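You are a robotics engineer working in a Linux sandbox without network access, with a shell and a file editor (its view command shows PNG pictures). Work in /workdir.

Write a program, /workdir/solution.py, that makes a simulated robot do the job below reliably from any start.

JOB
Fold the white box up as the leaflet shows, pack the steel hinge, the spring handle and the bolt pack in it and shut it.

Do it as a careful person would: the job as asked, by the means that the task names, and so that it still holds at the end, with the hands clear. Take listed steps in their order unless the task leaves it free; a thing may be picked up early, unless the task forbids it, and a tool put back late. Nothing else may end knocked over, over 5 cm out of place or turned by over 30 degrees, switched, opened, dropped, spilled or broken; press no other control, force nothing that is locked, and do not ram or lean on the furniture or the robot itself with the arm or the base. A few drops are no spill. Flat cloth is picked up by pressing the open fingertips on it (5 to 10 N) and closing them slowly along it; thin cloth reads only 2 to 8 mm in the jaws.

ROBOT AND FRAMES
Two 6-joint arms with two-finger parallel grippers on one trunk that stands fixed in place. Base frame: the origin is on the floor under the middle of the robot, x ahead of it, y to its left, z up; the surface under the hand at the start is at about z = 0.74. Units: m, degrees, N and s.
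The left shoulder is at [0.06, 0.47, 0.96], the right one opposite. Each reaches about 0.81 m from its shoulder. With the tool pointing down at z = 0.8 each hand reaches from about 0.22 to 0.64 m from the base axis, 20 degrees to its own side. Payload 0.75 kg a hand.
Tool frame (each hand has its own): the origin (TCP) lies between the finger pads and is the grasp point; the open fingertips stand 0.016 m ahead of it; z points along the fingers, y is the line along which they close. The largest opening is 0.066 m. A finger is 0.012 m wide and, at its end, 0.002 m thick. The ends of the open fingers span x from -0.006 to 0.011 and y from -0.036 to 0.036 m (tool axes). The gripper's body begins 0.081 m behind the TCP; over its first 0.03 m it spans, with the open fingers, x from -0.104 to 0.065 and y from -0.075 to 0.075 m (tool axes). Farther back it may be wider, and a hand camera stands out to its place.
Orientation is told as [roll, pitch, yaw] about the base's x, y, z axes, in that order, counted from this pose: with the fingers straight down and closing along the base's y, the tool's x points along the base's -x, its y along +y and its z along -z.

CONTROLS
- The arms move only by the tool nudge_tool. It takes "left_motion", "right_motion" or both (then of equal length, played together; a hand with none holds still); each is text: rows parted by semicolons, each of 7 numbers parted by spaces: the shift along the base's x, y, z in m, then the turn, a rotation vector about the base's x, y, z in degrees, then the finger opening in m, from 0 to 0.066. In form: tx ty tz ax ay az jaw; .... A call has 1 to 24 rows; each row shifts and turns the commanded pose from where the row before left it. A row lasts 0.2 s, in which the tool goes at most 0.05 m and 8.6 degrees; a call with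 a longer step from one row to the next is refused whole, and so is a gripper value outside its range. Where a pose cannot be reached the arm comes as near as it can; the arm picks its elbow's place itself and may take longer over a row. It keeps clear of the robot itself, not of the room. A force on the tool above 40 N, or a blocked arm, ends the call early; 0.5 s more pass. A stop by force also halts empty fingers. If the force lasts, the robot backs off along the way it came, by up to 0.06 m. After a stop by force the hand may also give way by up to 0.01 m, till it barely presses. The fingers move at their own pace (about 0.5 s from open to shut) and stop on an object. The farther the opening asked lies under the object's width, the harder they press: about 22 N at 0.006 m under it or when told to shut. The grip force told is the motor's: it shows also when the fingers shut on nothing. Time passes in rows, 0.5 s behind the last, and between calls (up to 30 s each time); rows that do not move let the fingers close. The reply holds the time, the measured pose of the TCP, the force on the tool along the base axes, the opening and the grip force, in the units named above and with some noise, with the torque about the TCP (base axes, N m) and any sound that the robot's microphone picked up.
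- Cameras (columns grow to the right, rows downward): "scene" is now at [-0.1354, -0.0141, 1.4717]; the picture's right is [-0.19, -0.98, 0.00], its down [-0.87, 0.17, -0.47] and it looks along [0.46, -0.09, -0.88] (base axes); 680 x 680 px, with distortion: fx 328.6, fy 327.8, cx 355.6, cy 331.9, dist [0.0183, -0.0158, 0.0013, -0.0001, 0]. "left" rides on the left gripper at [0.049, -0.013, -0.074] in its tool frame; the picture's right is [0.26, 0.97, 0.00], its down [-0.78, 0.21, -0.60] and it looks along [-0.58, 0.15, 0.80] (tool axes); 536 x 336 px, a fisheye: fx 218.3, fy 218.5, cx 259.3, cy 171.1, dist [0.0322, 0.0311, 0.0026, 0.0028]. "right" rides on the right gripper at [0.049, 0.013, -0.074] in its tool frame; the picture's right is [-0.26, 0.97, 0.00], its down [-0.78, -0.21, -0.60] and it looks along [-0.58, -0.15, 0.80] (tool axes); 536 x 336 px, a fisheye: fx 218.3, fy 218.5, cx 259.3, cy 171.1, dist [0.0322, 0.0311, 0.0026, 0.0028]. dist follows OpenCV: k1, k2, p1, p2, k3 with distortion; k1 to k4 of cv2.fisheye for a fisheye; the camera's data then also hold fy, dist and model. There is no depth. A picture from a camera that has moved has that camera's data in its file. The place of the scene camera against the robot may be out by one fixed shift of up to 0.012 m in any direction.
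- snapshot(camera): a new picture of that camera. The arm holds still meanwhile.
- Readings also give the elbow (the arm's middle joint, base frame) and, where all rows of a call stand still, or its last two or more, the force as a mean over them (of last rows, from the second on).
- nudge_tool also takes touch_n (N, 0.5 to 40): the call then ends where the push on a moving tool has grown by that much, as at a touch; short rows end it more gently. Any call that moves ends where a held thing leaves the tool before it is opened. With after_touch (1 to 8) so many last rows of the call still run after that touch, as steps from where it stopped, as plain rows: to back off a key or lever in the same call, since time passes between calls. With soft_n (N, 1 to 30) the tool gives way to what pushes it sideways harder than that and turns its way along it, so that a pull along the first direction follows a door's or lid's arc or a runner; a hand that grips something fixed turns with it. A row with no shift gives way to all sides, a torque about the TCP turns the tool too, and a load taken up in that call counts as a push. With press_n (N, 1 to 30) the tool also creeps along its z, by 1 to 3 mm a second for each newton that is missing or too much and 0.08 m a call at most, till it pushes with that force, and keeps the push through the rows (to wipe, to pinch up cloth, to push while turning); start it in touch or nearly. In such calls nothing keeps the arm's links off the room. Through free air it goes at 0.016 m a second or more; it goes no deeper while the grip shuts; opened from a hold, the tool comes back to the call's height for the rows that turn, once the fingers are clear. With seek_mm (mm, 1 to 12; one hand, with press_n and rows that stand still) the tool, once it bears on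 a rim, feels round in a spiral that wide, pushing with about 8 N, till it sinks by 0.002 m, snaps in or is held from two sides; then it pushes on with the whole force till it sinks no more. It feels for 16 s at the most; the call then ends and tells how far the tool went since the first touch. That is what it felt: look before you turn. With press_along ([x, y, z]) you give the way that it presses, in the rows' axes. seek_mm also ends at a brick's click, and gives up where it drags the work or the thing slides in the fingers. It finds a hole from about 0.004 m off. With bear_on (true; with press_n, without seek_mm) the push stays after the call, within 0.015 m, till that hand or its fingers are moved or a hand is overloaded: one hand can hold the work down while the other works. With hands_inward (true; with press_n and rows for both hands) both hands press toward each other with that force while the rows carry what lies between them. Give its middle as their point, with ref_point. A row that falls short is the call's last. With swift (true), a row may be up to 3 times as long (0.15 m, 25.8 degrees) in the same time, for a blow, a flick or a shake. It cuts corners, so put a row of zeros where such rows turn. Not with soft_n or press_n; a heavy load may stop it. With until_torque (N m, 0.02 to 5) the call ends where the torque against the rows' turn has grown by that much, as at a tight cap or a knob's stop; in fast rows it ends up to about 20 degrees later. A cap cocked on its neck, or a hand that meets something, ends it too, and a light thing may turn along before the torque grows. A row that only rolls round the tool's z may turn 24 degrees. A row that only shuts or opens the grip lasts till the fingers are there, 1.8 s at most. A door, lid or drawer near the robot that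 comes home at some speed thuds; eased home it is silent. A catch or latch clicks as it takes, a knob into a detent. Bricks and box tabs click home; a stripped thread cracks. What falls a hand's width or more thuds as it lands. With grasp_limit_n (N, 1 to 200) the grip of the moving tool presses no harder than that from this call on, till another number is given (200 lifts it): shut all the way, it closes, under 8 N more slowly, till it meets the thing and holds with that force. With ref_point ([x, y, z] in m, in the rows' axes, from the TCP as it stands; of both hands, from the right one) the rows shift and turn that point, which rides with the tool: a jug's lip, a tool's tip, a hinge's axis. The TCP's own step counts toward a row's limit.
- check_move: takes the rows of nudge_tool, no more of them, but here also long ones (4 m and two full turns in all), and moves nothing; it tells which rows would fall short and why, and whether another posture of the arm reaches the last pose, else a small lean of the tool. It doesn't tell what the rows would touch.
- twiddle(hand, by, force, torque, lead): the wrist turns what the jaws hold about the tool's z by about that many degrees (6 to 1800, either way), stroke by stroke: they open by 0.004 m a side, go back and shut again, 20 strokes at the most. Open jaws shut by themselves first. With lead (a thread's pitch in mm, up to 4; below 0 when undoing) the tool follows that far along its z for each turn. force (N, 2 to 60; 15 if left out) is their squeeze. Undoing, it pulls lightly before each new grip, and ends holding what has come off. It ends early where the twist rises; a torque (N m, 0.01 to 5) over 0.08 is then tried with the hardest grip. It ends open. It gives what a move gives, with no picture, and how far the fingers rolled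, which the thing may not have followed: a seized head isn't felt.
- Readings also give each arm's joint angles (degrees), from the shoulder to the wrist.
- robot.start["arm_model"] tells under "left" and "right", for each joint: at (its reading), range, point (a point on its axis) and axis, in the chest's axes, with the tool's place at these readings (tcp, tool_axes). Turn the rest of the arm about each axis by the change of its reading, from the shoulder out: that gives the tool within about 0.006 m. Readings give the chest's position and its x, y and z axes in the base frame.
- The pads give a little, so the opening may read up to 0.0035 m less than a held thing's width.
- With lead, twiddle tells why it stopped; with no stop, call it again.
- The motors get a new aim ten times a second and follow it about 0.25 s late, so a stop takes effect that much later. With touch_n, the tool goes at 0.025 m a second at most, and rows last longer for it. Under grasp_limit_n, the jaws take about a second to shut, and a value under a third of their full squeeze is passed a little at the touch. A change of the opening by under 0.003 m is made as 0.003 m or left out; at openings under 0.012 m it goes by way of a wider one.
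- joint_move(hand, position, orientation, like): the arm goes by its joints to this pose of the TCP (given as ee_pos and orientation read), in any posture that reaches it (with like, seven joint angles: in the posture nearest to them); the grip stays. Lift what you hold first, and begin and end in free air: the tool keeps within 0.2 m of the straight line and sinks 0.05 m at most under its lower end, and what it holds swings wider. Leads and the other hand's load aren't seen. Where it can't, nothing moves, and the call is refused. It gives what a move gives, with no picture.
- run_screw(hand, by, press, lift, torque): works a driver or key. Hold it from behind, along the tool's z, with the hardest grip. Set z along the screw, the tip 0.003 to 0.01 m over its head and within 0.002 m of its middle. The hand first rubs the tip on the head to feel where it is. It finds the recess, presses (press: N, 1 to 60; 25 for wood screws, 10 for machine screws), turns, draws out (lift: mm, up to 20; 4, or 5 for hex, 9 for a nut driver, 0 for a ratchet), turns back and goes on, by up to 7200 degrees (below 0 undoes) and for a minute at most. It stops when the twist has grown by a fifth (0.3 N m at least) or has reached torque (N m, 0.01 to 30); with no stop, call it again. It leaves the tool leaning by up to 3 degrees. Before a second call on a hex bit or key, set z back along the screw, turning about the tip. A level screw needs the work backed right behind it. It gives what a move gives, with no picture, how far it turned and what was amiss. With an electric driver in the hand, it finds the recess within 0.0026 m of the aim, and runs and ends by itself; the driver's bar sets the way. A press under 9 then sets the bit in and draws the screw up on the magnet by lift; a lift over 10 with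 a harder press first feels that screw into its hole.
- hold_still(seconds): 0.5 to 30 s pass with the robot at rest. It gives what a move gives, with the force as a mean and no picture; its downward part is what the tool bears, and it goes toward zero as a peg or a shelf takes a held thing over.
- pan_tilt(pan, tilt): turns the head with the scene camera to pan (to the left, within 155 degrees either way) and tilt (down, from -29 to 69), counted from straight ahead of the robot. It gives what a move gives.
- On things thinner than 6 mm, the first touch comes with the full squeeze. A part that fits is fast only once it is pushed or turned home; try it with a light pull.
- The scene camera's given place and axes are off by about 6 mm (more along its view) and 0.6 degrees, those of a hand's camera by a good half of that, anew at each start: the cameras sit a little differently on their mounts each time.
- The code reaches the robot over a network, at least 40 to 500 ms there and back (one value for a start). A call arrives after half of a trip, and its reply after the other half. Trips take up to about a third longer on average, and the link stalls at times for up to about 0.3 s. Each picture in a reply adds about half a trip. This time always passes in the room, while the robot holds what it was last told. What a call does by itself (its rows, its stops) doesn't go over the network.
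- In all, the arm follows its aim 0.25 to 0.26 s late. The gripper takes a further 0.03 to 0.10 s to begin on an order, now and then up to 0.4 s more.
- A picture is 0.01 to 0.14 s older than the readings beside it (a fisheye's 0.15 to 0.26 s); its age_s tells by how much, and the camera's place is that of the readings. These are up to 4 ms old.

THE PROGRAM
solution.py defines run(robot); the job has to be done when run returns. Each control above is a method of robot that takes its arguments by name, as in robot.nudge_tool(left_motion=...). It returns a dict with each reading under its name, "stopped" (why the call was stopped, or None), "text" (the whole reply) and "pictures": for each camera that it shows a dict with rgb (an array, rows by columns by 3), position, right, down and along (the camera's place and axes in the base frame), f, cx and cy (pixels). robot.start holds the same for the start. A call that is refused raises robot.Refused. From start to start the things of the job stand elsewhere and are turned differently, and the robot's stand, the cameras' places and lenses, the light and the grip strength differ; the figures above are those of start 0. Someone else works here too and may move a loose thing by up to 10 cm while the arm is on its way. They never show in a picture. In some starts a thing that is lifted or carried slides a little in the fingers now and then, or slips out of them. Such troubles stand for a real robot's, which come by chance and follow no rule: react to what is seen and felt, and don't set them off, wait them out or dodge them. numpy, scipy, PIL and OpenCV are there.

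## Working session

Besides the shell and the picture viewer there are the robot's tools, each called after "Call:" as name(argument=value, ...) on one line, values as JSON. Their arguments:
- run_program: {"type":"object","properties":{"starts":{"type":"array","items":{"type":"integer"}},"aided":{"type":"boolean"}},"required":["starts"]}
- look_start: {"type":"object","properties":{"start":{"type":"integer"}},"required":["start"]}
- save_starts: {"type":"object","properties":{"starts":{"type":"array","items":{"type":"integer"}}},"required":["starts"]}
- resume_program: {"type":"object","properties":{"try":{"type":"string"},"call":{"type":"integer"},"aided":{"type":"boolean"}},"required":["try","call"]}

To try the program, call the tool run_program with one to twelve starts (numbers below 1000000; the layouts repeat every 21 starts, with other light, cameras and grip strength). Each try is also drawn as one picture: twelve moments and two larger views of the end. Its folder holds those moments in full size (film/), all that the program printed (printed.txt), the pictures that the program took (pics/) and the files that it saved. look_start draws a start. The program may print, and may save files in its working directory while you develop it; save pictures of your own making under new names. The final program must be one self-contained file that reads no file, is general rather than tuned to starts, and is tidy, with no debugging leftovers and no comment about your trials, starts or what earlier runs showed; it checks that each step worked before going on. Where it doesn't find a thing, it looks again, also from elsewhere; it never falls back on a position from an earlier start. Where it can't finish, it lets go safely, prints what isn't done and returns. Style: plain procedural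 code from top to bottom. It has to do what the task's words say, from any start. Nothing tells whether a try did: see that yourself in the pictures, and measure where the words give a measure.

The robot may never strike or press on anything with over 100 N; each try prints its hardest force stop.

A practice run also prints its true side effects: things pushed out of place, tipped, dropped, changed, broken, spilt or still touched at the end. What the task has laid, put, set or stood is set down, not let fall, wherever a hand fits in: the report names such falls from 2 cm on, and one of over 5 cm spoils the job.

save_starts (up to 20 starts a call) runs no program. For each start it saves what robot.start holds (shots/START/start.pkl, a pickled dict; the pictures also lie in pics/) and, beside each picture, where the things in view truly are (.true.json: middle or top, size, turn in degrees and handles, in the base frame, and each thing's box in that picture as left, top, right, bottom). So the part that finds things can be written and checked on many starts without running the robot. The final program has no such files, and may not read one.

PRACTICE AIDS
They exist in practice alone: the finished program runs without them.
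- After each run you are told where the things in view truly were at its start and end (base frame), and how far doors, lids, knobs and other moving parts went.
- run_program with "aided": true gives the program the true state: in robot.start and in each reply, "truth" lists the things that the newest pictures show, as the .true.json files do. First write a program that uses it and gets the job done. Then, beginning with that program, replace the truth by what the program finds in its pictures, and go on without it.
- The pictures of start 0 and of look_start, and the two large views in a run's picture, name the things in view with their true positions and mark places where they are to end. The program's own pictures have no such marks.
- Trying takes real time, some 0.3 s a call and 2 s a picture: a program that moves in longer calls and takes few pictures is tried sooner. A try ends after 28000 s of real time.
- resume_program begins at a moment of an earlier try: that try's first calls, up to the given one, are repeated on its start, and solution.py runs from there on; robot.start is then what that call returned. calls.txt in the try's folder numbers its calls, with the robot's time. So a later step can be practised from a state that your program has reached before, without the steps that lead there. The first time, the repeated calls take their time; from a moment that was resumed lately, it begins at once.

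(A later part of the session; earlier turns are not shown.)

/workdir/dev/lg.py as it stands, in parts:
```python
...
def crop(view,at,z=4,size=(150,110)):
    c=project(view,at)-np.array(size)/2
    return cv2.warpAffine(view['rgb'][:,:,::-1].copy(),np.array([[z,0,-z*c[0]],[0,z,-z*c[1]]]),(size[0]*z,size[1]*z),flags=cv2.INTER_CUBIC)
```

View /workdir/runs/090_start1326/film.png

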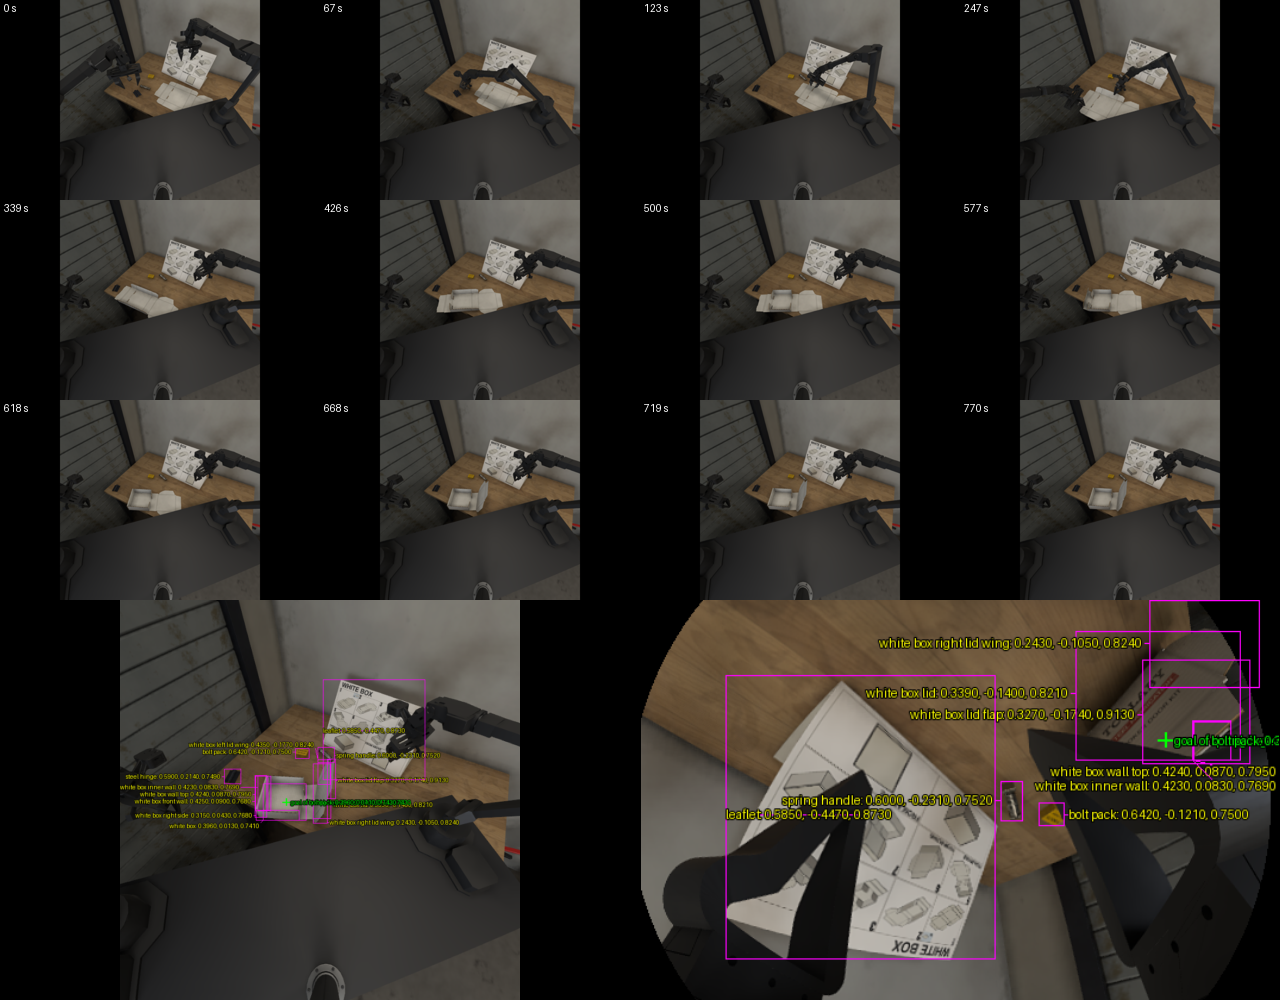

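View /workdir/runs/090_start1118/film.png

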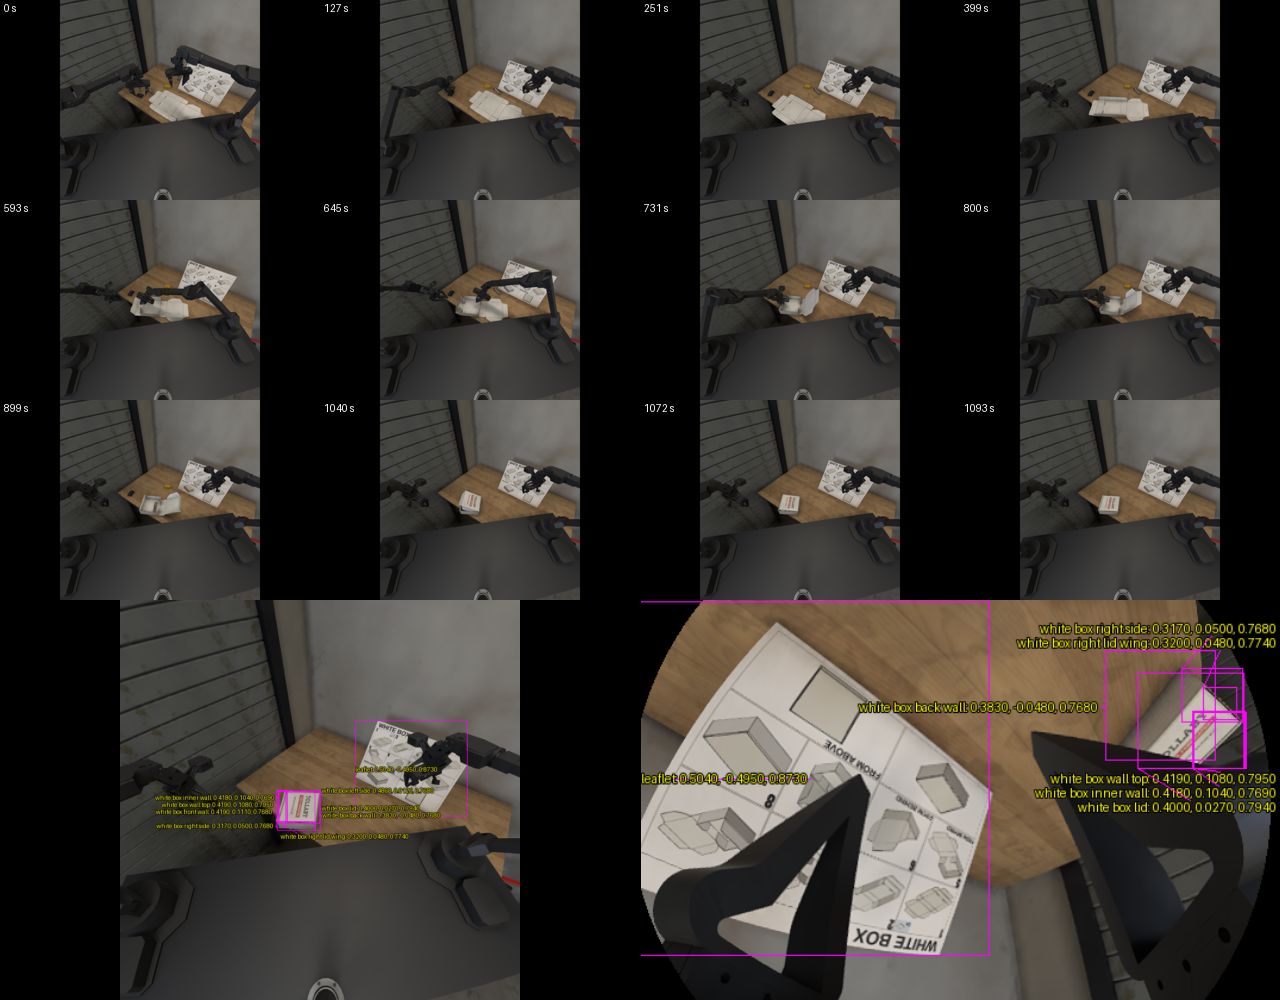

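```bash
cd /workdir; cat runs/090_start1326/printed.txt; ls runs/090_start1326/pics | grep png | tail -30; cat dev/d_fold.py | sed -n 1,420p
```

```text
It did not yet work to raise the back wall.
It did not yet work to raise the back wall.
It did not yet work to raise the back wall.
Not done: raise the back wall; fold the wings; fold the flap; pack the parts; tuck the wings in; tuck the flap in; press the lid shut
176_scene.png
178_scene.png
185_scene.png
187_scene.png
204_scene.png
205_scene.png
207_scene.png
214_scene.png
216_scene.png
240_scene.png
241_scene.png
243_scene.png
269_scene.png
270_scene.png
272_scene.png
284_scene.png
286_scene.png
298_scene.png
299_scene.png
301_scene.png
324_scene.png
325_scene.png
327_scene.png
341_scene.png
349_scene.png
351_scene.png
364_scene.png
372_scene.png
374_scene.png
387_scene.png
# ---------------------------------------------------------------- bringing the blank to the table's edge

# Degrees by which the fingertip turns in a slot before it takes the blank along.
TWIST_PLAY = 11


def slide(path, force, **pace):
    """Lead the right hand along a path while it bears on the table."""
    move(right=path, press_n=force, press_along=DOWN, **pace)


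def tow_once(goal):
    """Put a fingertip in the far slot and draw the blank toward the goal."""
    def finger(x, y, z, twist=0):
        lean = np.clip(200 * (np.linalg.norm((S['box'][0] - SHOULDER['right'])[:2]) - 0.43), 12, 30)
        return at(x, y, z, (lean, 0), twist, 30, -1)

    start, path = S['box'], []
    play = np.clip(in_box_axes(goal[0] + rz(goal[1]) @ (0.075, -0.05, 0))[1] + 50, -11, 11)
    twist = TWIST_PLAY * (1 if offset_from(goal)[2] < 0 and not far_from(goal) else -1)
    approach(right=finger(62, -50, 40))
    move(right=finger(62, -50, 5), step=10)
    slide(finger(62, -50, 5), 3, rest=3)
    slide(finger(86, -50, 5), 3, step=4)
    for part in np.linspace(0, 1, 9)[1:]:
        S['box'] = blend(start, goal, part)
        path.append(finger(86 - 8 * part, -50 + play * min(1, 3 * part), 5, twist * min(1, 2 * part)))
    slide(path, 6, step=4, turn=2)
    lag = (path[-1][0] - actual('right')[0]) * (1, 1, 0)
    slide((path[-1][0] + lag,) + path[-1][1:], 5, step=4)
    slide(path[-1], 3, step=4)
    lift_off('right', (-10, 0, 50))
    stand_by('right')


def swing_blank(turn):
    """Push the far wing's edge toward the near side, so that the blank swings back by so many degrees."""
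    def finger(y, z, angle=0):
        return swung(at(-210, y, z, (0, 17), 90, 30, -1), (70, 0, 0), -UP, angle)

    approach(right=finger(-143, 45))
    feel_down('right', [finger(-143, 6)])
    slide([finger(-122, 6, angle) for angle in np.linspace(0, turn, 4)], 2, step=7)
    S['box'] = box_point(70 * np.array([1 - cos(turn), sin(turn), 0])), S['box'][1] - turn
    lift_off('right', (0, -15, 50))
    stand_by('right')


def far_from(goal):
    return np.linalg.norm(S['box'][0] - goal[0]) > 0.08


def overhang(x=65, y=118):
    """How far (mm) a spot, as a rule that where the near side is pressed down, lies beyond the table's edge."""
    return 1000 * (S['edge'] - table_place(box_point((x, y, 0)))[1])


def tow():
    """Bring the flat blank to the table's edge, so that its near side overhangs."""
    goal = work_places()[0]
    for _ in range(6):
        look()
        along, _, turn = offset_from(goal)
        if turn > 9 and not far_from(goal):
            swing_blank(turn + 3)
        elif abs(along) > 24 or abs(turn) > 13 or not 48 < overhang() < 84:
            tow_once(goal)
        else:
            return True
    return False


# ---------------------------------------------------------------- sides and ears

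# Card springs back to about two thirds of its deepest bend, if that is kept up for so many seconds.
CREASE_TIME = 8
ANY_FOLD = np.arange(0, 121, 4)


def bend_of(name):
    """A panel's measured fold; a slight one can't be told from none."""
    return S['folds'][name] * (S['folds'][name] > 25)


def standing(*names, above=55):
    """Look whether these panels stand up."""
    look(*({name: ANY_FOLD} for name in names))
    return all(S['folds'][name] > above for name in names)


def on_far_side(angle, jaw=0, out=19, finger=0, lean=20):
    """The hand round the far side when that stands at an angle, so many mm from its crease."""
    upright = at(-35, -86.5, 1.5 + out, (lean, 0), 90, jaw, finger)
    return swung(upright, (0, -86.5, 1.5), (-1, 0, 0), angle - 90)


def pinch_far_side(angle, out=19):
    approach(right=on_far_side(angle, 50, 90))
    move(right=on_far_side(angle, 50, out), step=15)
    set_jaw('right', 0)


def slide_by_far_side(goal, out=19):
    start, path = S['box'], []
    for part in np.linspace(0, 1, 6):
        S['box'] = blend(start, goal, part)
        path.append(shifted(on_far_side(85, 0, out), UP))
    move(right=path, step=10, turn=4)
    set_jaw('right', 30)
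    move(right=on_far_side(85, 30, 90), step=20)
    stand_by('right')


def bring_to(goal, out=19):
    """Slide the box to a place by its standing far side, pinched so many mm from its crease."""
    for _ in range(4):
        if (np.abs(offset_from(goal)) < (15, 9, 6)).all():
            return
        pinch_far_side(85, out)
        slide_by_far_side(goal, out)
        look({'far side': ANY_FOLD})
    raise RuntimeError('the box does not come to its place')


def raise_far_side():
    """Tip the blank over the table's edge, so that a finger gets under the far side, and fold that up."""
    def thumb(z):
        return at(65, 118 + min(z, 0) / 6, z, (-15, -10), 90)

    def under(jaw, out=19):
        return shifted(on_far_side(42, jaw, out, -1, max(20, S['box'][1] - 36)), (0, -12, 3))

    if standing('far side'):
        return True
    if S['folds']['far side'] > 25:
        pinch_far_side(45)
    elif tow():
        approach(left=thumb(60), right=under(OPEN, 85))
        move(left=thumb(12), step=15)
        move(left=thumb(1 + 57 * overhang() / overhang(-35, -139.5)), step=5)
        move(right=under(OPEN), step=10)
        move(left=[thumb(0), thumb(12)], step=6)
        move(left=thumb(90), step=20)
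        move(right=[under(jaw) for jaw in (54, 42, 30, 18, 0)], step=5, rest=3)
    else:
        return False
    move(right=[on_far_side(angle) for angle in (*range(55, 136, 10), *range(125, 84, -10))], step=10, turn=6)
    slide_by_far_side(work_places()[1])
    stand_by('left')
    return standing('far side')


def crease_side(finger, first, last):
    """Push a side over with a fingertip, from a first angle to well past upright, and let it come back."""
    move(left=[finger(angle) for angle in (*range(first, last - 5, 10), last)], step=10)
    wait(CREASE_TIME)
    move(left=[finger(angle) for angle in range(140, 69, -10)] + [shifted(finger(70), 45 * UP)], step=12)


def raise_near_side():
    """Hook the near side up where it overhangs, then crease the far one as deeply."""
    def near(angle):
        return at(42, 86.5 + 42 * cos(angle), 1.5 + 42 * sin(angle), (-28, -25 + max(angle, 0) / 10), 90, 40, 1)

    def far(angle):
        return at(42, -91.5 - 40 * cos(angle), 1.5 + 40 * sin(angle), (-26, -40 + angle / 6), 95)

    if standing('near side', 'far side', above=70):
        return True
    bring_to(work_places()[1])
    holding, outside = at(-25, -3, 6, (24, 5), 10), shifted(near(-20), (0, 34, 0))
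    approach(left=shifted(outside, 95 * UP), right=shifted(holding, 85 * UP))
    hold_down('right', holding, 10)
    if S['folds']['near side'] <= 70:
        move(left=outside, step=20)
        crease_side(near, -20, 148)
    go(left=shifted(far(60), (0, -22, 50)))
    move(left=shifted(far(60), (0, -22, 5)), step=15)
    crease_side(far, 60, 157)
    lift_off('right', 80 * UP)
    stand_by(*HANDS)
    return standing('near side', 'far side', above=70)


def fold_ear(hand, side, end):
    """Pinch an ear from above and swing it in, well past its place; a back one farther, lest it jam the back wall."""
    sx, sy = ENDS[end], SIDES[side]
    radius, last = (27, 149) if end == 'front' else (36, 156)

    def pinch(angle, jaw=0, z=30):
        flat = at(sx * (78.3 + radius), sy * 86.5, z, (0, 0), 270 if (side, end) == ('far', 'front') else 90, jaw)
        bent = swung(flat, (sx * 78.3, sy * 86.5, 0), (0, 0, -sx * sy), angle)
        return swung(bent, (0, sy * 86.5, 1.5), (sy, 0, 0), -3)

    first = bend_of(f'{side} {end} ear')
    go(**{hand: pinch(first, 50, 85)})
    move_hand(hand, pinch(first, 50), step=15)
    set_jaw(hand, 0)
    move_hand(hand, [pinch(angle) for angle in np.linspace(first, last, 12)], step=10)
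    wait(CREASE_TIME)
    move_hand(hand, [pinch(angle) for angle in np.linspace(last, 85, 5)], step=10)
    set_jaw(hand, 25)
    move_hand(hand, pinch(85, 25, 90), step=20)


def fold_ears(end, hand, helper, holding):
    ears = {side: f'{side} {end} ear' for side in SIDES}
    if standing(*ears.values()):
        return True
    bring_to(work_places()[2])
    approach(**{helper: shifted(holding(), 85 * UP)})
    hold_down(helper, holding(), 6)
    for side, ear in ears.items():
        if S['folds'][ear] <= 55:
            fold_ear(hand, side, end)
    lift_off(helper, 90 * UP)
    stand_by(*HANDS)
    return standing(*ears.values())


def fold_front_ears():
    return fold_ears('front', 'left', 'right', lambda: at(-150, -10, 6, (10, 0), 90))


def fold_back_ears():
    return fold_ears('back', 'right', 'left', lambda: at(115, -40, 6, (-20, 0), 0))


# ---------------------------------------------------------------- the front wall

def on_floor():
    return at(-50, -4, 6, (28, 8), -10)


def astride_front(z, lean, jaw):
    return at(78, 8, z, (lean, -5), 0, jaw)


def inner_finger(x, z, jaw, lean):
    return at(x, 12, z, (lean, -8), 0, jaw, -1)


def measure_front():
    """Find which shape the front has: flat, creased, half raised, or rolled up."""
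    view = look({'front wall': (0,)})
    shapes = [(0, 0, 0), (0, 22, 3), (0, 42, 5), (0, 55, 8), (90, 80, 100)]
    shapes += [(wall, *rest) for wall in (34, 42, 50) for rest in ((0, 0), (30, 5), (55, 8), (52, 54))]
    shapes = [dict(zip(('front wall', 'wall top', 'inner wall'), shape)) for shape in shapes]
    S['folds'].update(max(shapes, key=lambda shape: edge_evidence(view, {**S['folds'], **shape})))
    return S['folds']['front wall'], S['folds']['wall top']


def hook_up(holding, crease, radius, last):
    """Hook a panel up where it overhangs and crease it, while the other hand holds the card down behind it."""
    def hook(angle, out=0):
        lean = -50 + 0.1 * max(angle, 0), 5 - 0.17 * angle
        return at(crease + radius * cos(angle) + out, 40 - 0.2 * angle, 3 + radius * sin(angle), lean, 0)

    bring_to(work_places()[2])
    outside = at(228, 45, -28, (-50, 8), 0)
    approach(left=shifted(outside, 120 * UP), right=shifted(holding(), 85 * UP))
    hold_down('right', holding(), 12)
    move(left=outside, step=20)
    move(left=[hook(angle) for angle in (-40, -20, 0, 10)], step=8)
    move(left=[hook(angle) for angle in np.linspace(20, last, 9)], step=8)
    wait(CREASE_TIME)
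    move(left=[hook(0.8 * last), hook(0.6 * last, 5), hook(0.5 * last, 50), shifted(hook(last, 100), 70 * UP)], step=12)
    lift_off('right', 80 * UP)
    stand_by(*HANDS)


def crease_inner_wall():
    """Crease the inner wall beforehand, so that rolling it doesn't drive the front wall in between the sides."""
    if measure_front()[1] < 40:
        hook_up(lambda: at(105, -2, 6, (38, 0), 0), 134, 45, 108)
    return measure_front()[1] >= 40


def raise_front_wall():
    if S['folds']['front wall'] == 0:
        hook_up(lambda: at(15, -4, 6, (30, 8), -10), 83, 44, 88)
    return measure_front()[0] > 0


def tabs_clicked():
    return ' '.join(S['heard']).count('click') >= 2


def squeeze_front():
    """Squeeze both front walls together, and roll the hand so that it draws the inner one down till its tabs click."""
    for lean in (10, 2, 10, -2, 2):
        move(left=[astride_front(14, lean, 30), astride_front(14, lean, 0)], step=5, turn=4, rest=6)
        if opening('left') < 6:
            break
        for more in (8, 16):
            if not tabs_clicked():
                move(left=astride_front(14, lean + more, 0), turn=4, rest=2)
        if tabs_clicked():
            break
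    set_jaw('left', 34)
    move(left=[astride_front(25, 0, 34), astride_front(110, -10, 50)], step=15)


def roll_front():
    """Stand the front wall up with one finger, while the other takes the inner wall over the ears and down."""
    rolled = measure_front()[0] > 80
    if not rolled:
        bring_to(work_places()[2])
    approach(left=astride_front(90, -10, 40) if rolled else inner_finger(175, 135, 60, -47),
             right=shifted(on_floor(), 85 * UP))
    hold_down('right', on_floor(), 10)
    if not rolled:
        move(left=[inner_finger(x, 88, 60, -47) for x in (170, 110)], step=20)
        servo('left', [inner_finger(*place) for place in (
            (80, 88, 60, -47), (58, 88, 60, -47), (47, 87, 60, -47), (46, 84, 58, -45), (46, 75, 55, -38),
            (43, 64, 54, -28), (42, 54, 53, -20), (43, 43, 51, -13), (46, 32, 46, -6), (51, 23, 40, 0),
            (57, 17, 34, 4))])
    squeeze_front()
    lift_off('right', 80 * UP)
    stand_by(*HANDS)
    if measure_front()[0] < 80 or not tabs_clicked():
        return False
    S['folds'].update({'near side': 89, 'far side': 89, 'near front ear': 90, 'far front ear': 90})
    return True


# ---------------------------------------------------------------- lid, wings and flap

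LID_SCAN = {'back wall': np.arange(0, 97, 4), 'lid': np.arange(0, 33, 4)}


def measure_lid(*scans):
    """Measure the open lid, and first put the tray back in its place should it have strayed."""
    view = look(LID_SCAN, *scans)
    if S['anchored'] or (np.abs(offset_from(work_places()[2])) < (45, 28, 15)).all():
        return view
    bring_to(work_places()[2], 34)
    return look(LID_SCAN, *scans)


def on_front_wall(jaw=0, z=12):
    return at(78, -10, z, (0, -12), 0, jaw)


def anchor():
    """Hold the tray by its front wall with the left hand."""
    if not S['anchored']:
        approach(left=on_front_wall(40, 80))
        move(left=on_front_wall(40), step=15)
        set_jaw('left', 0)
        S['anchored'] = True


def lid_axes(wall, lid):
    """The lid's crease, the way along the lid and its inward normal, with the back wall and the lid at these angles."""
    crease = np.array([-81.5 - 53 * cos(wall), 0, 1.5 + 53 * sin(wall)])
    return crease, np.array([-cos(wall + lid), 0, sin(wall + lid)]), np.array([sin(wall + lid), 0, cos(wall + lid)])


def raise_back_wall():
    """Tip the tray so that a finger gets under the flap, and fold the back wall and the lid up with it."""
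    def finger(x, z, lean=45):
        return at(x, -40, z, (lean, 12), 90)

    def arc(angle, radius):
        return finger(-81.5 - radius * cos(angle), radius * sin(angle))

    def tipped(angle):
        return swung(on_front_wall(), (81.5, 0, 0), (0, 1, 0), angle)

    measure_lid()
    anchor()
    go(right=finger(-375, 90))
    move(right=finger(-360, 20), step=15)
    move(left=[tipped(5), tipped(11)], turn=3)
    move(right=finger(-305, 20), step=15)
    move(left=[tipped(8), tipped(4), tipped(0), on_front_wall(z=10)],
         right=[arc(angle, 222) for angle in (10, 15, 20, 25)], step=15)
    move(right=[arc(angle, 222 - angle / 5) for angle in range(35, 96, 10)], step=20)
    move(right=[finger(-40, 198), finger(-12, 188)], step=15)
    wait(CREASE_TIME)
    move(right=[finger(-80, 205), finger(-150, 200), finger(-230, 185), finger(-300, 200, 35)], step=20)
    stand_by('right')
    look({'back wall': np.arange(0, 61, 4), 'lid': np.arange(0, 111, 5)})
    return S['folds']['back wall'] > 25


def crease_wing(side):
    """Pinch a wing from the lid's free end, lift the lid by it to where the wrist turns well, and bend the wing in."""
    def pinch(lid, angle, jaw=0, back=0):
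        _, along, inward = lid_axes(*lifted)
        out = np.array([0, SIDES[side] * cos(angle), 0]) + inward * sin(angle)
        crease, way, _ = lid_axes(*lid)
        point = crease + (112 + back) * way + (0, SIDES[side] * 82.5, 0) + 27 * out
        return pointing(point, -along, np.cross(along, out), jaw)

    resting, lifted, first = (S['folds']['back wall'], S['folds']['lid']), (50, 14), bend_of(side + ' wing')
    go(right=pinch(resting, first, 60, 105))
    move(right=pinch(resting, first, 60), step=15)
    set_jaw('right', 0)
    move(right=[pinch(lifted, angle) for angle in np.linspace(first, 115, 10)], step=10)
    wait(CREASE_TIME)
    move(right=[pinch(lifted, angle) for angle in np.linspace(115, 60, 5)] + [pinch(resting, 60)], step=10)
    set_jaw('right', 25)
    move(right=pinch(resting, 60, 25, 105), step=20)


def crease_wings():
    wings = [side + ' wing' for side in SIDES]
    measure_lid(*({wing: ANY_FOLD} for wing in wings))
    anchor()
    for side in ('far', 'near'):
        if S['folds'][side + ' wing'] < 35:
            crease_wing(side)
    stand_by('right')
    S['folds'].update(dict.fromkeys(wings, 60))
    look(LID_SCAN, *({wing: ANY_FOLD} for wing in wings))
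    return all(S['folds'][wing] >= 35 for wing in wings)
```

```bash
cd /workdir; python3 - <<'E'
from PIL import Image
import glob
d='runs/090_start1326/pics/'
names=['241','270','299','325','327','341']
W=Image.new('RGB',(3*640,2*480))
for i,n in enumerate(names):
    im=Image.open(d+n+'_scene.png').crop((200,270,440,450)).resize((640,480),Image.LANCZOS)
    W.paste(im,((i%3)*640,(i//3)*480))
W.save('dev/m.png')
E
grep -n . runs/090_start1326/calls.txt | sed -n 200,345p | cut -c1-120 | awk 'NR%1==0' | grep -n snapshot
```

```text
10:209:209 425.9 s snapshot
11:210:210 426.6 s snapshot
13:212:212 429.8 s snapshot
37:236:236 499.2 s snapshot
38:237:237 500.1 s snapshot
40:239:239 505.0 s snapshot
51:250:250 539.1 s snapshot
53:252:252 543.5 s snapshot
64:263:263 576.7 s snapshot
65:264:264 577.4 s snapshot
67:266:266 581.3 s snapshot
89:288:288 616.8 s snapshot
90:289:289 617.5 s snapshot
92:291:291 621.6 s snapshot
105:304:304 656.7 s snapshot
113:312:312 668.5 s snapshot
115:314:314 672.6 s snapshot
128:327:327 707.5 s snapshot
136:335:335 719.4 s snapshot
138:337:337 723.5 s snapshot
```

View /workdir/dev/m.png

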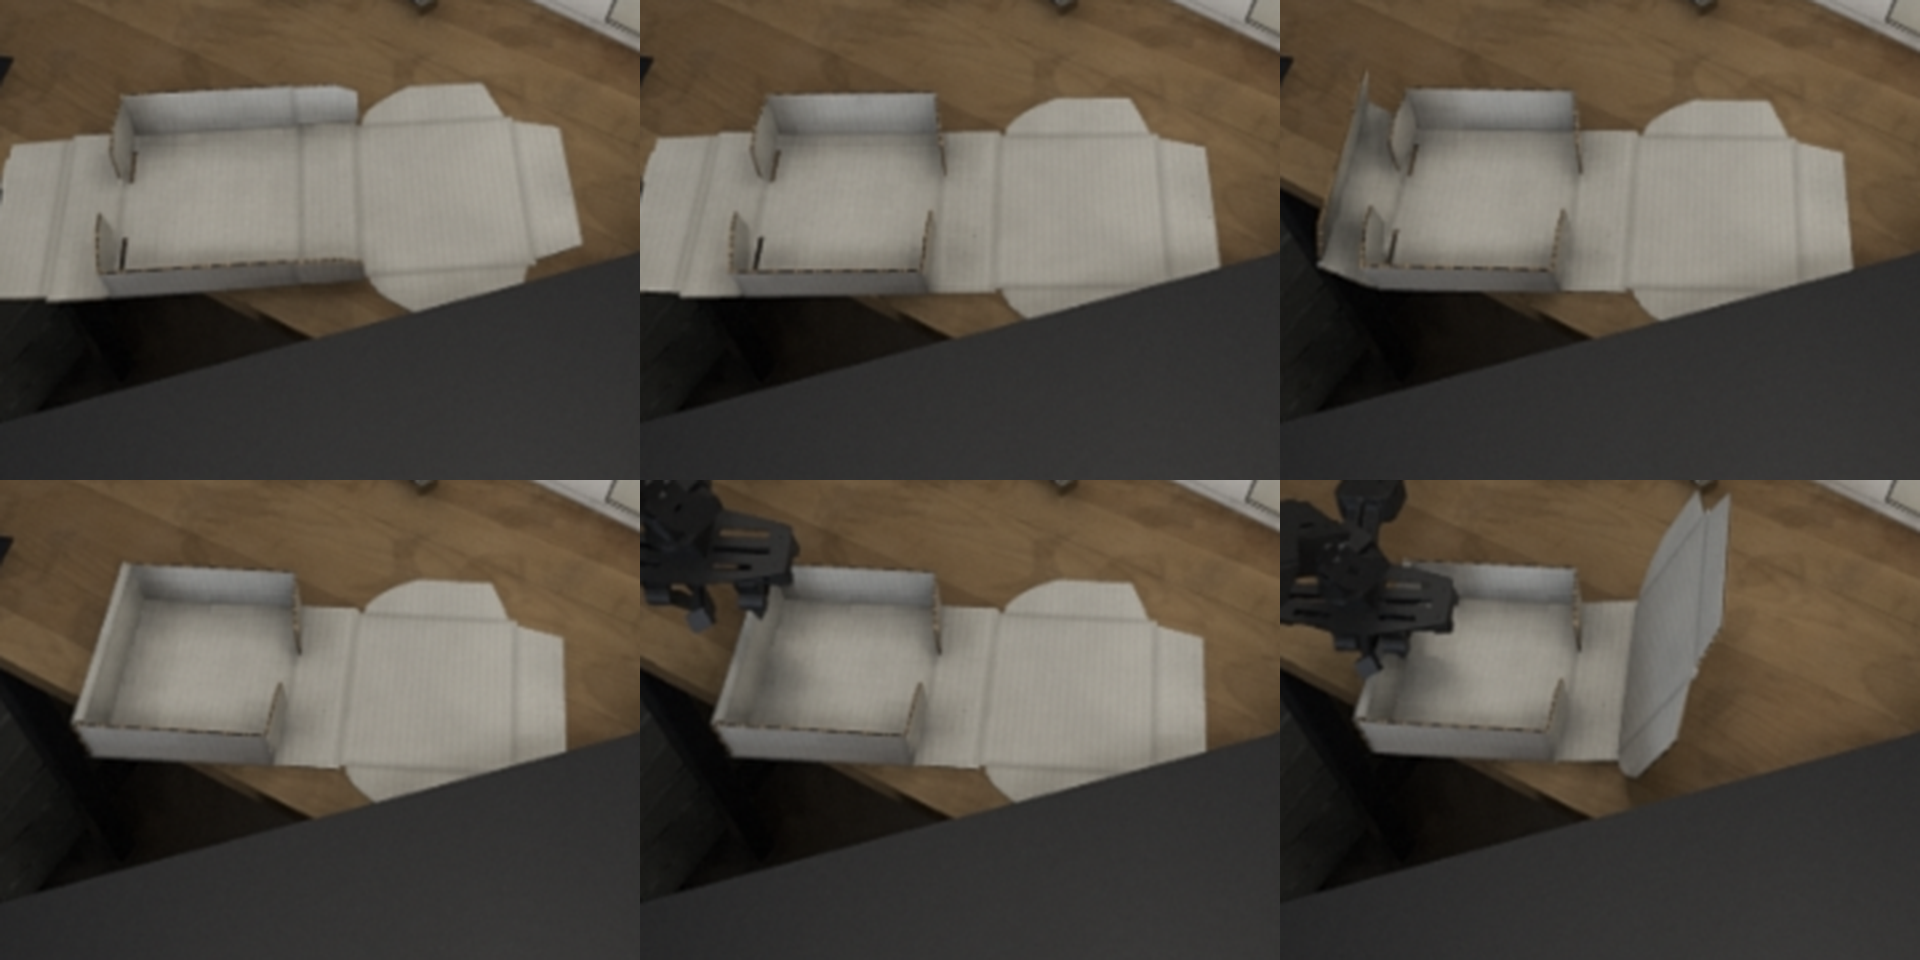

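```bash
cd /workdir/dev; cat trb.sh; for r in $(ls -d ../runs/086_* | xargs -n1 basename); do echo $r; grep -n -i "raise_back_wall\|raise the back" ../runs/$r/trace.txt | head -2; done; sed -n 1,5p ../runs/086_start1020/trace.txt | cut -c1-300
```

```text
#!/bin/bash
# trb.sh RUN from lines [width] : trace keeping the back ears
awk -v pat="${2:-.}" '$0~pat{p=1} p' /workdir/runs/$1/trace.txt | head -${3:-60} | sed -E 's/ +/ /g; s/RS(89|90) //; s/LS(89|90) //; s/RF90 //; s/LF90 //; s/FW90 WT[0-9]+ IW[0-9]+ //' | cut -c1-${4:-170}
086_start1020
255:## == raise_back_wall 339
086_start1035
231:## == raise_back_wall 305
086_start1069
278:## == raise_back_wall 364
086_start1091
229:## == raise_back_wall 305
086_start840
212:## == raise_back_wall 282
086_start862
209:## == raise_back_wall 278
086_start884
247:## == raise_back_wall 322
086_start906
238:## == raise_back_wall 312
086_start928
243:## == raise_back_wall 318
086_start953
239:## == raise_back_wall 316
086_start976
217:## == raise_back_wall 288
086_start998
229:## == raise_back_wall 303
## == first_survey 2
  3   s34 n385 a36  | l 334,403,228 e 3,-4,8 F 1,-4,1 j66 L2 | r -164,-89,242 e -1,-1,2 F 3,-2,2 j66 L14
  6   s34 n385 a36  | l 332,405,224 e 0,-2,4 F 0,-0,3 j66 L2
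  8   s34 n385 a36  | r -165,-87,238 e -1,1,-2 F -1,-0,2 j66 L13
 10   s34 n385 a36  | l 48,123,261 e -1,0,1 F 3,9,-3 j66 L-9
```

```bash
cd /workdir/dev; sed -n 420,700p d_fold.py; cat z_run.py
```

```text
def crease_flap():
    """Bend the flap well in, and the lid back meanwhile, so that the hand stays clear of the tray."""
    def pinch(wall, lid, angle, jaw=0, back=0):
        crease, along, inward = lid_axes(wall, lid)
        out = along * cos(angle) + inward * sin(angle)
        return pointing(crease + 153 * along + (18 + back) * out, -out, np.cross((0, 1, 0), out), jaw)

    measure_lid({'flap': ANY_FOLD})
    anchor()
    first, deepest, last = (S['folds']['back wall'], S['folds']['lid'], bend_of('flap')), (23, -6, 131), (23, 9, 72)
    go(right=pinch(*first, 60, 60))
    move(right=pinch(*first, 60), step=15)
    set_jaw('right', 0)
    move(right=[pinch(*shape) for shape in np.linspace(first, deepest, 14)], step=10)
    wait(CREASE_TIME)
    move(right=[pinch(*shape) for shape in np.linspace(deepest, last, 7)], step=10)
    set_jaw('right', 30)
    move(right=pinch(*last, 30, 60), step=20)
    set_jaw('left', 30)
    move(left=on_front_wall(30, 90), step=15)
    S['anchored'] = False
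    stand_by(*HANDS)
    S['folds']['flap'] = 72
    look(LID_SCAN, {'flap': ANY_FOLD})
    return S['folds']['flap'] >= 50


# ---------------------------------------------------------------- packing

def footprint(name, place):
    return cv2.convexHull(np.float32(1000 * part_corners(name, place)[:, :2]))


def free_slots(name):
    """Places in the tray for a part: the handle along the back wall, the others side by side before it."""
    if name == 'spring handle':
        slots = [(-34, y, turn) for y in (0, -10, -19, 15) for turn in (90, 270)]
    else:
        aside = 35 if grip_for(name)[0] < 30 else 27
        slots = [(21, y, turn) for y in (-aside, aside) for turn in (0, 180)]
    slots = [(box_point((x, y, 0)), S['box'][1] + turn) for x, y, turn in slots]
    others = [footprint(other, place) for other, place in S['parts'].items() if other != name]
    overlaps = [sum(cv2.intersectConvexConvex(footprint(name, slot), other)[0] for other in others) for slot in slots]
    return [slot for slot, area in zip(slots, overlaps) if area < min(overlaps) + 150]


def in_tray(name):
    x, y, _ = in_box_axes(part_corners(name, S['parts'][name])).T
    return -82 < x.min() and x.max() < 68 and np.abs(y).max() < 76


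def pack():
    """Set the parts in the tray one by one, until all are seen to lie there."""
    for _ in range(7):
        view = measure_lid()
        for name in PARTS:
            find_part(name, view)
        packed = [name for name in PARTS if in_tray(name)]
        if len(packed) == len(PARTS):
            return True
        plans = [(name, *plan_carry(name, dict.fromkeys(HANDS, free_slots(name))))
                 for name in PARTS if name not in packed]
        *plan, least = max(plans, key=lambda plan: min(plan[-1], 1))
        if least < -8:
            raise RuntimeError(f'the {plan[0]} is out of reach')
        carry_part(*plan, 3, 92)
    return False


# ---------------------------------------------------------------- shutting

SHUTTING_SCAN = {'back wall': np.arange(12, 93, 4), 'lid': np.arange(4, 81, 4)}


def behind_lid(wall, lid, out, inside=-1.5, lean=45):
    """The shut fingers so many mm out from the lid's crease and inside of its plane."""
    crease, along, inward = lid_axes(wall, lid)
    x, _, z = crease + out * along + inside * inward
    return at(x, -25, z, (lean, 12), -90)


def on_wing(side, wall, lid, out, away=0):
    """The open jaws astride the lid's side edge: one finger behind the lid, the other so many mm outside the wing."""
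    crease, along, inward = lid_axes(wall, lid)
    sy = SIDES[side]
    outward, slant = np.array([0, sy, 0]), min(68, 186 - wall - lid) if side == 'near' else 126 - wall - lid
    across, deep = outward * cos(22) + inward * sin(22), inward * cos(22) - outward * sin(22)
    depth = (OPEN * sin(22) - 1.5 - away) / cos(22) - 6 * sin(slant)
    point = crease + (105 + 5 * sy) * along + (82.5 + out) * outward + depth * deep - OPEN / 2 * across
    return pointing(point, cos(slant) * deep - sin(slant) * along, across, OPEN)


def on_flap(lid, out, jaw, depth, away=0):
    """One fingertip on the lid so many mm from its crease, the other at that depth outside the flap."""
    crease, along, inward = lid_axes(90, lid)
    tilt = np.degrees(np.arcsin(depth / jaw))
    across, deep = along * cos(tilt) + inward * sin(tilt), inward * cos(tilt) - along * sin(tilt)
    point = crease + (0, 10, 0) + out * along - (1.5 + away) * inward + jaw / 2 * across
    return pointing(point, cos(15) * deep - (0, sin(15), 0), across, jaw)


def lid_slope():
    return 180 - S['folds']['back wall'] - S['folds']['lid']


def lid_stays_down():
    """It does so only with its wings between the sides."""
    look(SHUTTING_SCAN)
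    return lid_slope() < 58


def tucked_in(*names):
    """Measure the lowered lid, and whether these of its flap and wings hang inside the tray or stick out over it."""
    view = look({'back wall': (88, 84), 'lid': np.arange(30, 97, 3), 'flap': (94, 74, 60, 45)})
    resting = min(72, 18 + 5 * lid_slope())
    for name in names:
        S['folds'][name] = 92
        outside = scan_folds(view, {name: resting - np.array((0, 9, 18)) if name == 'flap' else (40, 25)})
        if edge_evidence(view, {**S['folds'], **outside}) > edge_evidence(view, S['folds']) + 10:
            S['folds'].update(outside)
    return all(S['folds'][name] > 90 for name in names)


def crease_back_wall():
    """Push the back wall itself upright, for a lid that has been lowered before is too soft to take it along."""
    def behind(x, z=38):
        return at(x, -10, z, (52, 12), -90)

    def before(x, z=22):
        return at(x, 0, z, (-42, -8), 0)

    approach(left=before(130, 80), right=behind(-250, 90))
    move(left=before(95), right=behind(-180), step=15)
    move(left=before(82), right=behind(-84), step=10)
    wait(CREASE_TIME)
    move(left=before(130, 80), right=[behind(-180), behind(-250, 90)], step=15)
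    stand_by(*HANDS)
    look(SHUTTING_SCAN)


def tuck_wings():
    """Lift the lid from behind, squeeze both wings in by its corners and lower it till they are between the sides."""
    def both(*places):
        return {'left': [on_wing('near', *place) for place in places],
                'right': [on_wing('far', *place) for place in places]}

    if lid_stays_down():
        return True
    if lid_slope() < 132:
        crease_back_wall()
    approach(left=on_wing('near', 88, 18, 125, 25), right=behind_lid(18, 10, 225, 35, 52))
    move(right=[behind_lid(18, 10, 205, -36, 52), behind_lid(18, 10, 135, -30, 52)], step=20)
    move(right=[behind_lid(wall, 12, 135, -10, 52) for wall in (45, 60, 75)], step=20)
    move(right=[behind_lid(88, 15, 125), behind_lid(92, 22, 115)], step=20)
    wait(CREASE_TIME / 2)
    move(right=behind_lid(75, 14, 115, -25), step=20)
    go(right=on_wing('far', 75, 14, 35, 25))
    move(right=[on_wing('far', 75, 14, 35), on_wing('far', 88, 18, 35)], step=15)
    move(left=on_wing('near', 88, 18, 35, 25), step=20)
    for place in ((88, 18, 35), (88, 18, 5), (88, 18, -22), (91, 26, -22), (91, 34, -22), (91, 42, -22),
                  (91, 52, -20), (91, 62, -10)):
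        move(**both(place), step=10)
    move(**both((91, 62, 20, 5), (91, 62, 30, 40), (91, 62, 50, 80)), step=12)
    stand_by(*HANDS)
    S['folds'].update({'back wall': 88, 'lid': 58, 'near wing': 90, 'far wing': 90, 'near back ear': 90,
                       'far back ear': 90})
    return lid_stays_down()


def tuck_flap():
    """Squeeze the flap in by the lid's front edge and lower it behind the front wall; the other hand backs the box."""
    def backing(x, z=22):
        return at(x, -10, z, (30, 15), -90)

    tucked_in('flap')
    first = np.clip(87 - lid_slope(), 56, 74)
    approach(left=on_flap(first, 130, OPEN, 27, 50), right=backing(-125, 70))
    move(left=on_flap(first, 126, OPEN, 27, 12), right=[backing(-110), backing(-88)], step=12)
    for lid, *place, x in ((60, 122, OPEN, 27, -86), (61, 114, 54, 27, -82), (62, 107, 45, 25, -79),
                           (65, 104, 41, 23, -77), (71, 104, 41, 23, -77), (78, 104, 41, 23, -77),
                           (85, 104, 41, 22, -77), (85, 103, OPEN, 17, -88)):
        move(left=on_flap(max(lid, first), *place), right=backing(x), step=8, turn=5, rest=1)
    move(left=on_flap(88, 106, OPEN, 8), right=backing(-120, 60), step=12, turn=4)
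    move(left=on_flap(88, 120, OPEN, 8, 70), right=backing(-150, 120), step=15)
    stand_by(*HANDS)
    return tucked_in('flap') and lid_slope() < 16


def press_lid():
    def finger(z):
        return at(45, 0, z, (-10, -15), 0)

    approach(left=finger(110))
    move(left=[finger(80), finger(55)], step=8)
    wait(CREASE_TIME)
    move(left=finger(120), step=15)
    stand_by('left')
    return tucked_in('flap', 'near wing', 'far wing') and lid_slope() < 4

# ---------------------------------------------------------------- the job

STEPS = [('measure the blank', first_survey),
         ('clear the way', clear_the_way),
         ('bring the blank to the edge', tow),
         ('measure the blank there', second_survey),
         ('raise the far side', raise_far_side),
         ('raise the near side', raise_near_side),
         ('fold the front ears in', fold_front_ears),
         ('fold the back ears in', fold_back_ears),
         ('crease the inner wall', crease_inner_wall),
         ('raise the front wall', raise_front_wall),
         ('roll the inner wall over', roll_front),
         ('raise the back wall', raise_back_wall),
         ('fold the wings', crease_wings),
         ('fold the flap', crease_flap),
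         ('pack the parts', pack),
         ('tuck the wings in', tuck_wings),
         ('tuck the flap in', tuck_flap),
         ('press the lid shut', press_lid)]


def given_place(picture):
    u, _, v = np.linalg.svd([picture['right'], picture['down'], picture['along']])
    return u @ v, np.array(picture['position'], float)


def begin(robot):
    S.clear()
    S.update(robot=robot, reply=robot.start, heard=[], told={}, aim={}, way={}, wood={}, parts={}, missed=[],
             surveys=[], errors={'left': np.zeros(16), 'right': np.zeros(16), 'scene': np.zeros(6)},
             mount={'scene': given_place(robot.start['pictures']['scene'])},
             box=(on_table(0.1, 0.4), 45.0), folds=dict.fromkeys(PANELS, 0.0), end=0.64, anchored=False)
    for hand in HANDS:
        (tcp, tool), (axes, eye) = reading(hand), given_place(robot.start['pictures'][hand])
        S['mount'][hand] = axes @ tool, (eye - tcp) @ tool
        S['aim'][hand] = tcp, tool, OPEN
    for hand in HANDS:
        settle(hand)


def carry_out(task, step):
    """Try a step until its own check says that it has worked."""
    for _ in range(3):
        if attempt(step):
            return True
        print(f'It did not yet work to {task}.')
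        let_go()
    return False


def run(robot):
    begin(robot)
    for number, (task, step) in enumerate(STEPS):
        if not carry_out(task, step):
            print('Not done:', '; '.join(task for task, _ in STEPS[number:]))
            return
    print('The box is folded, packed and shut.')
```

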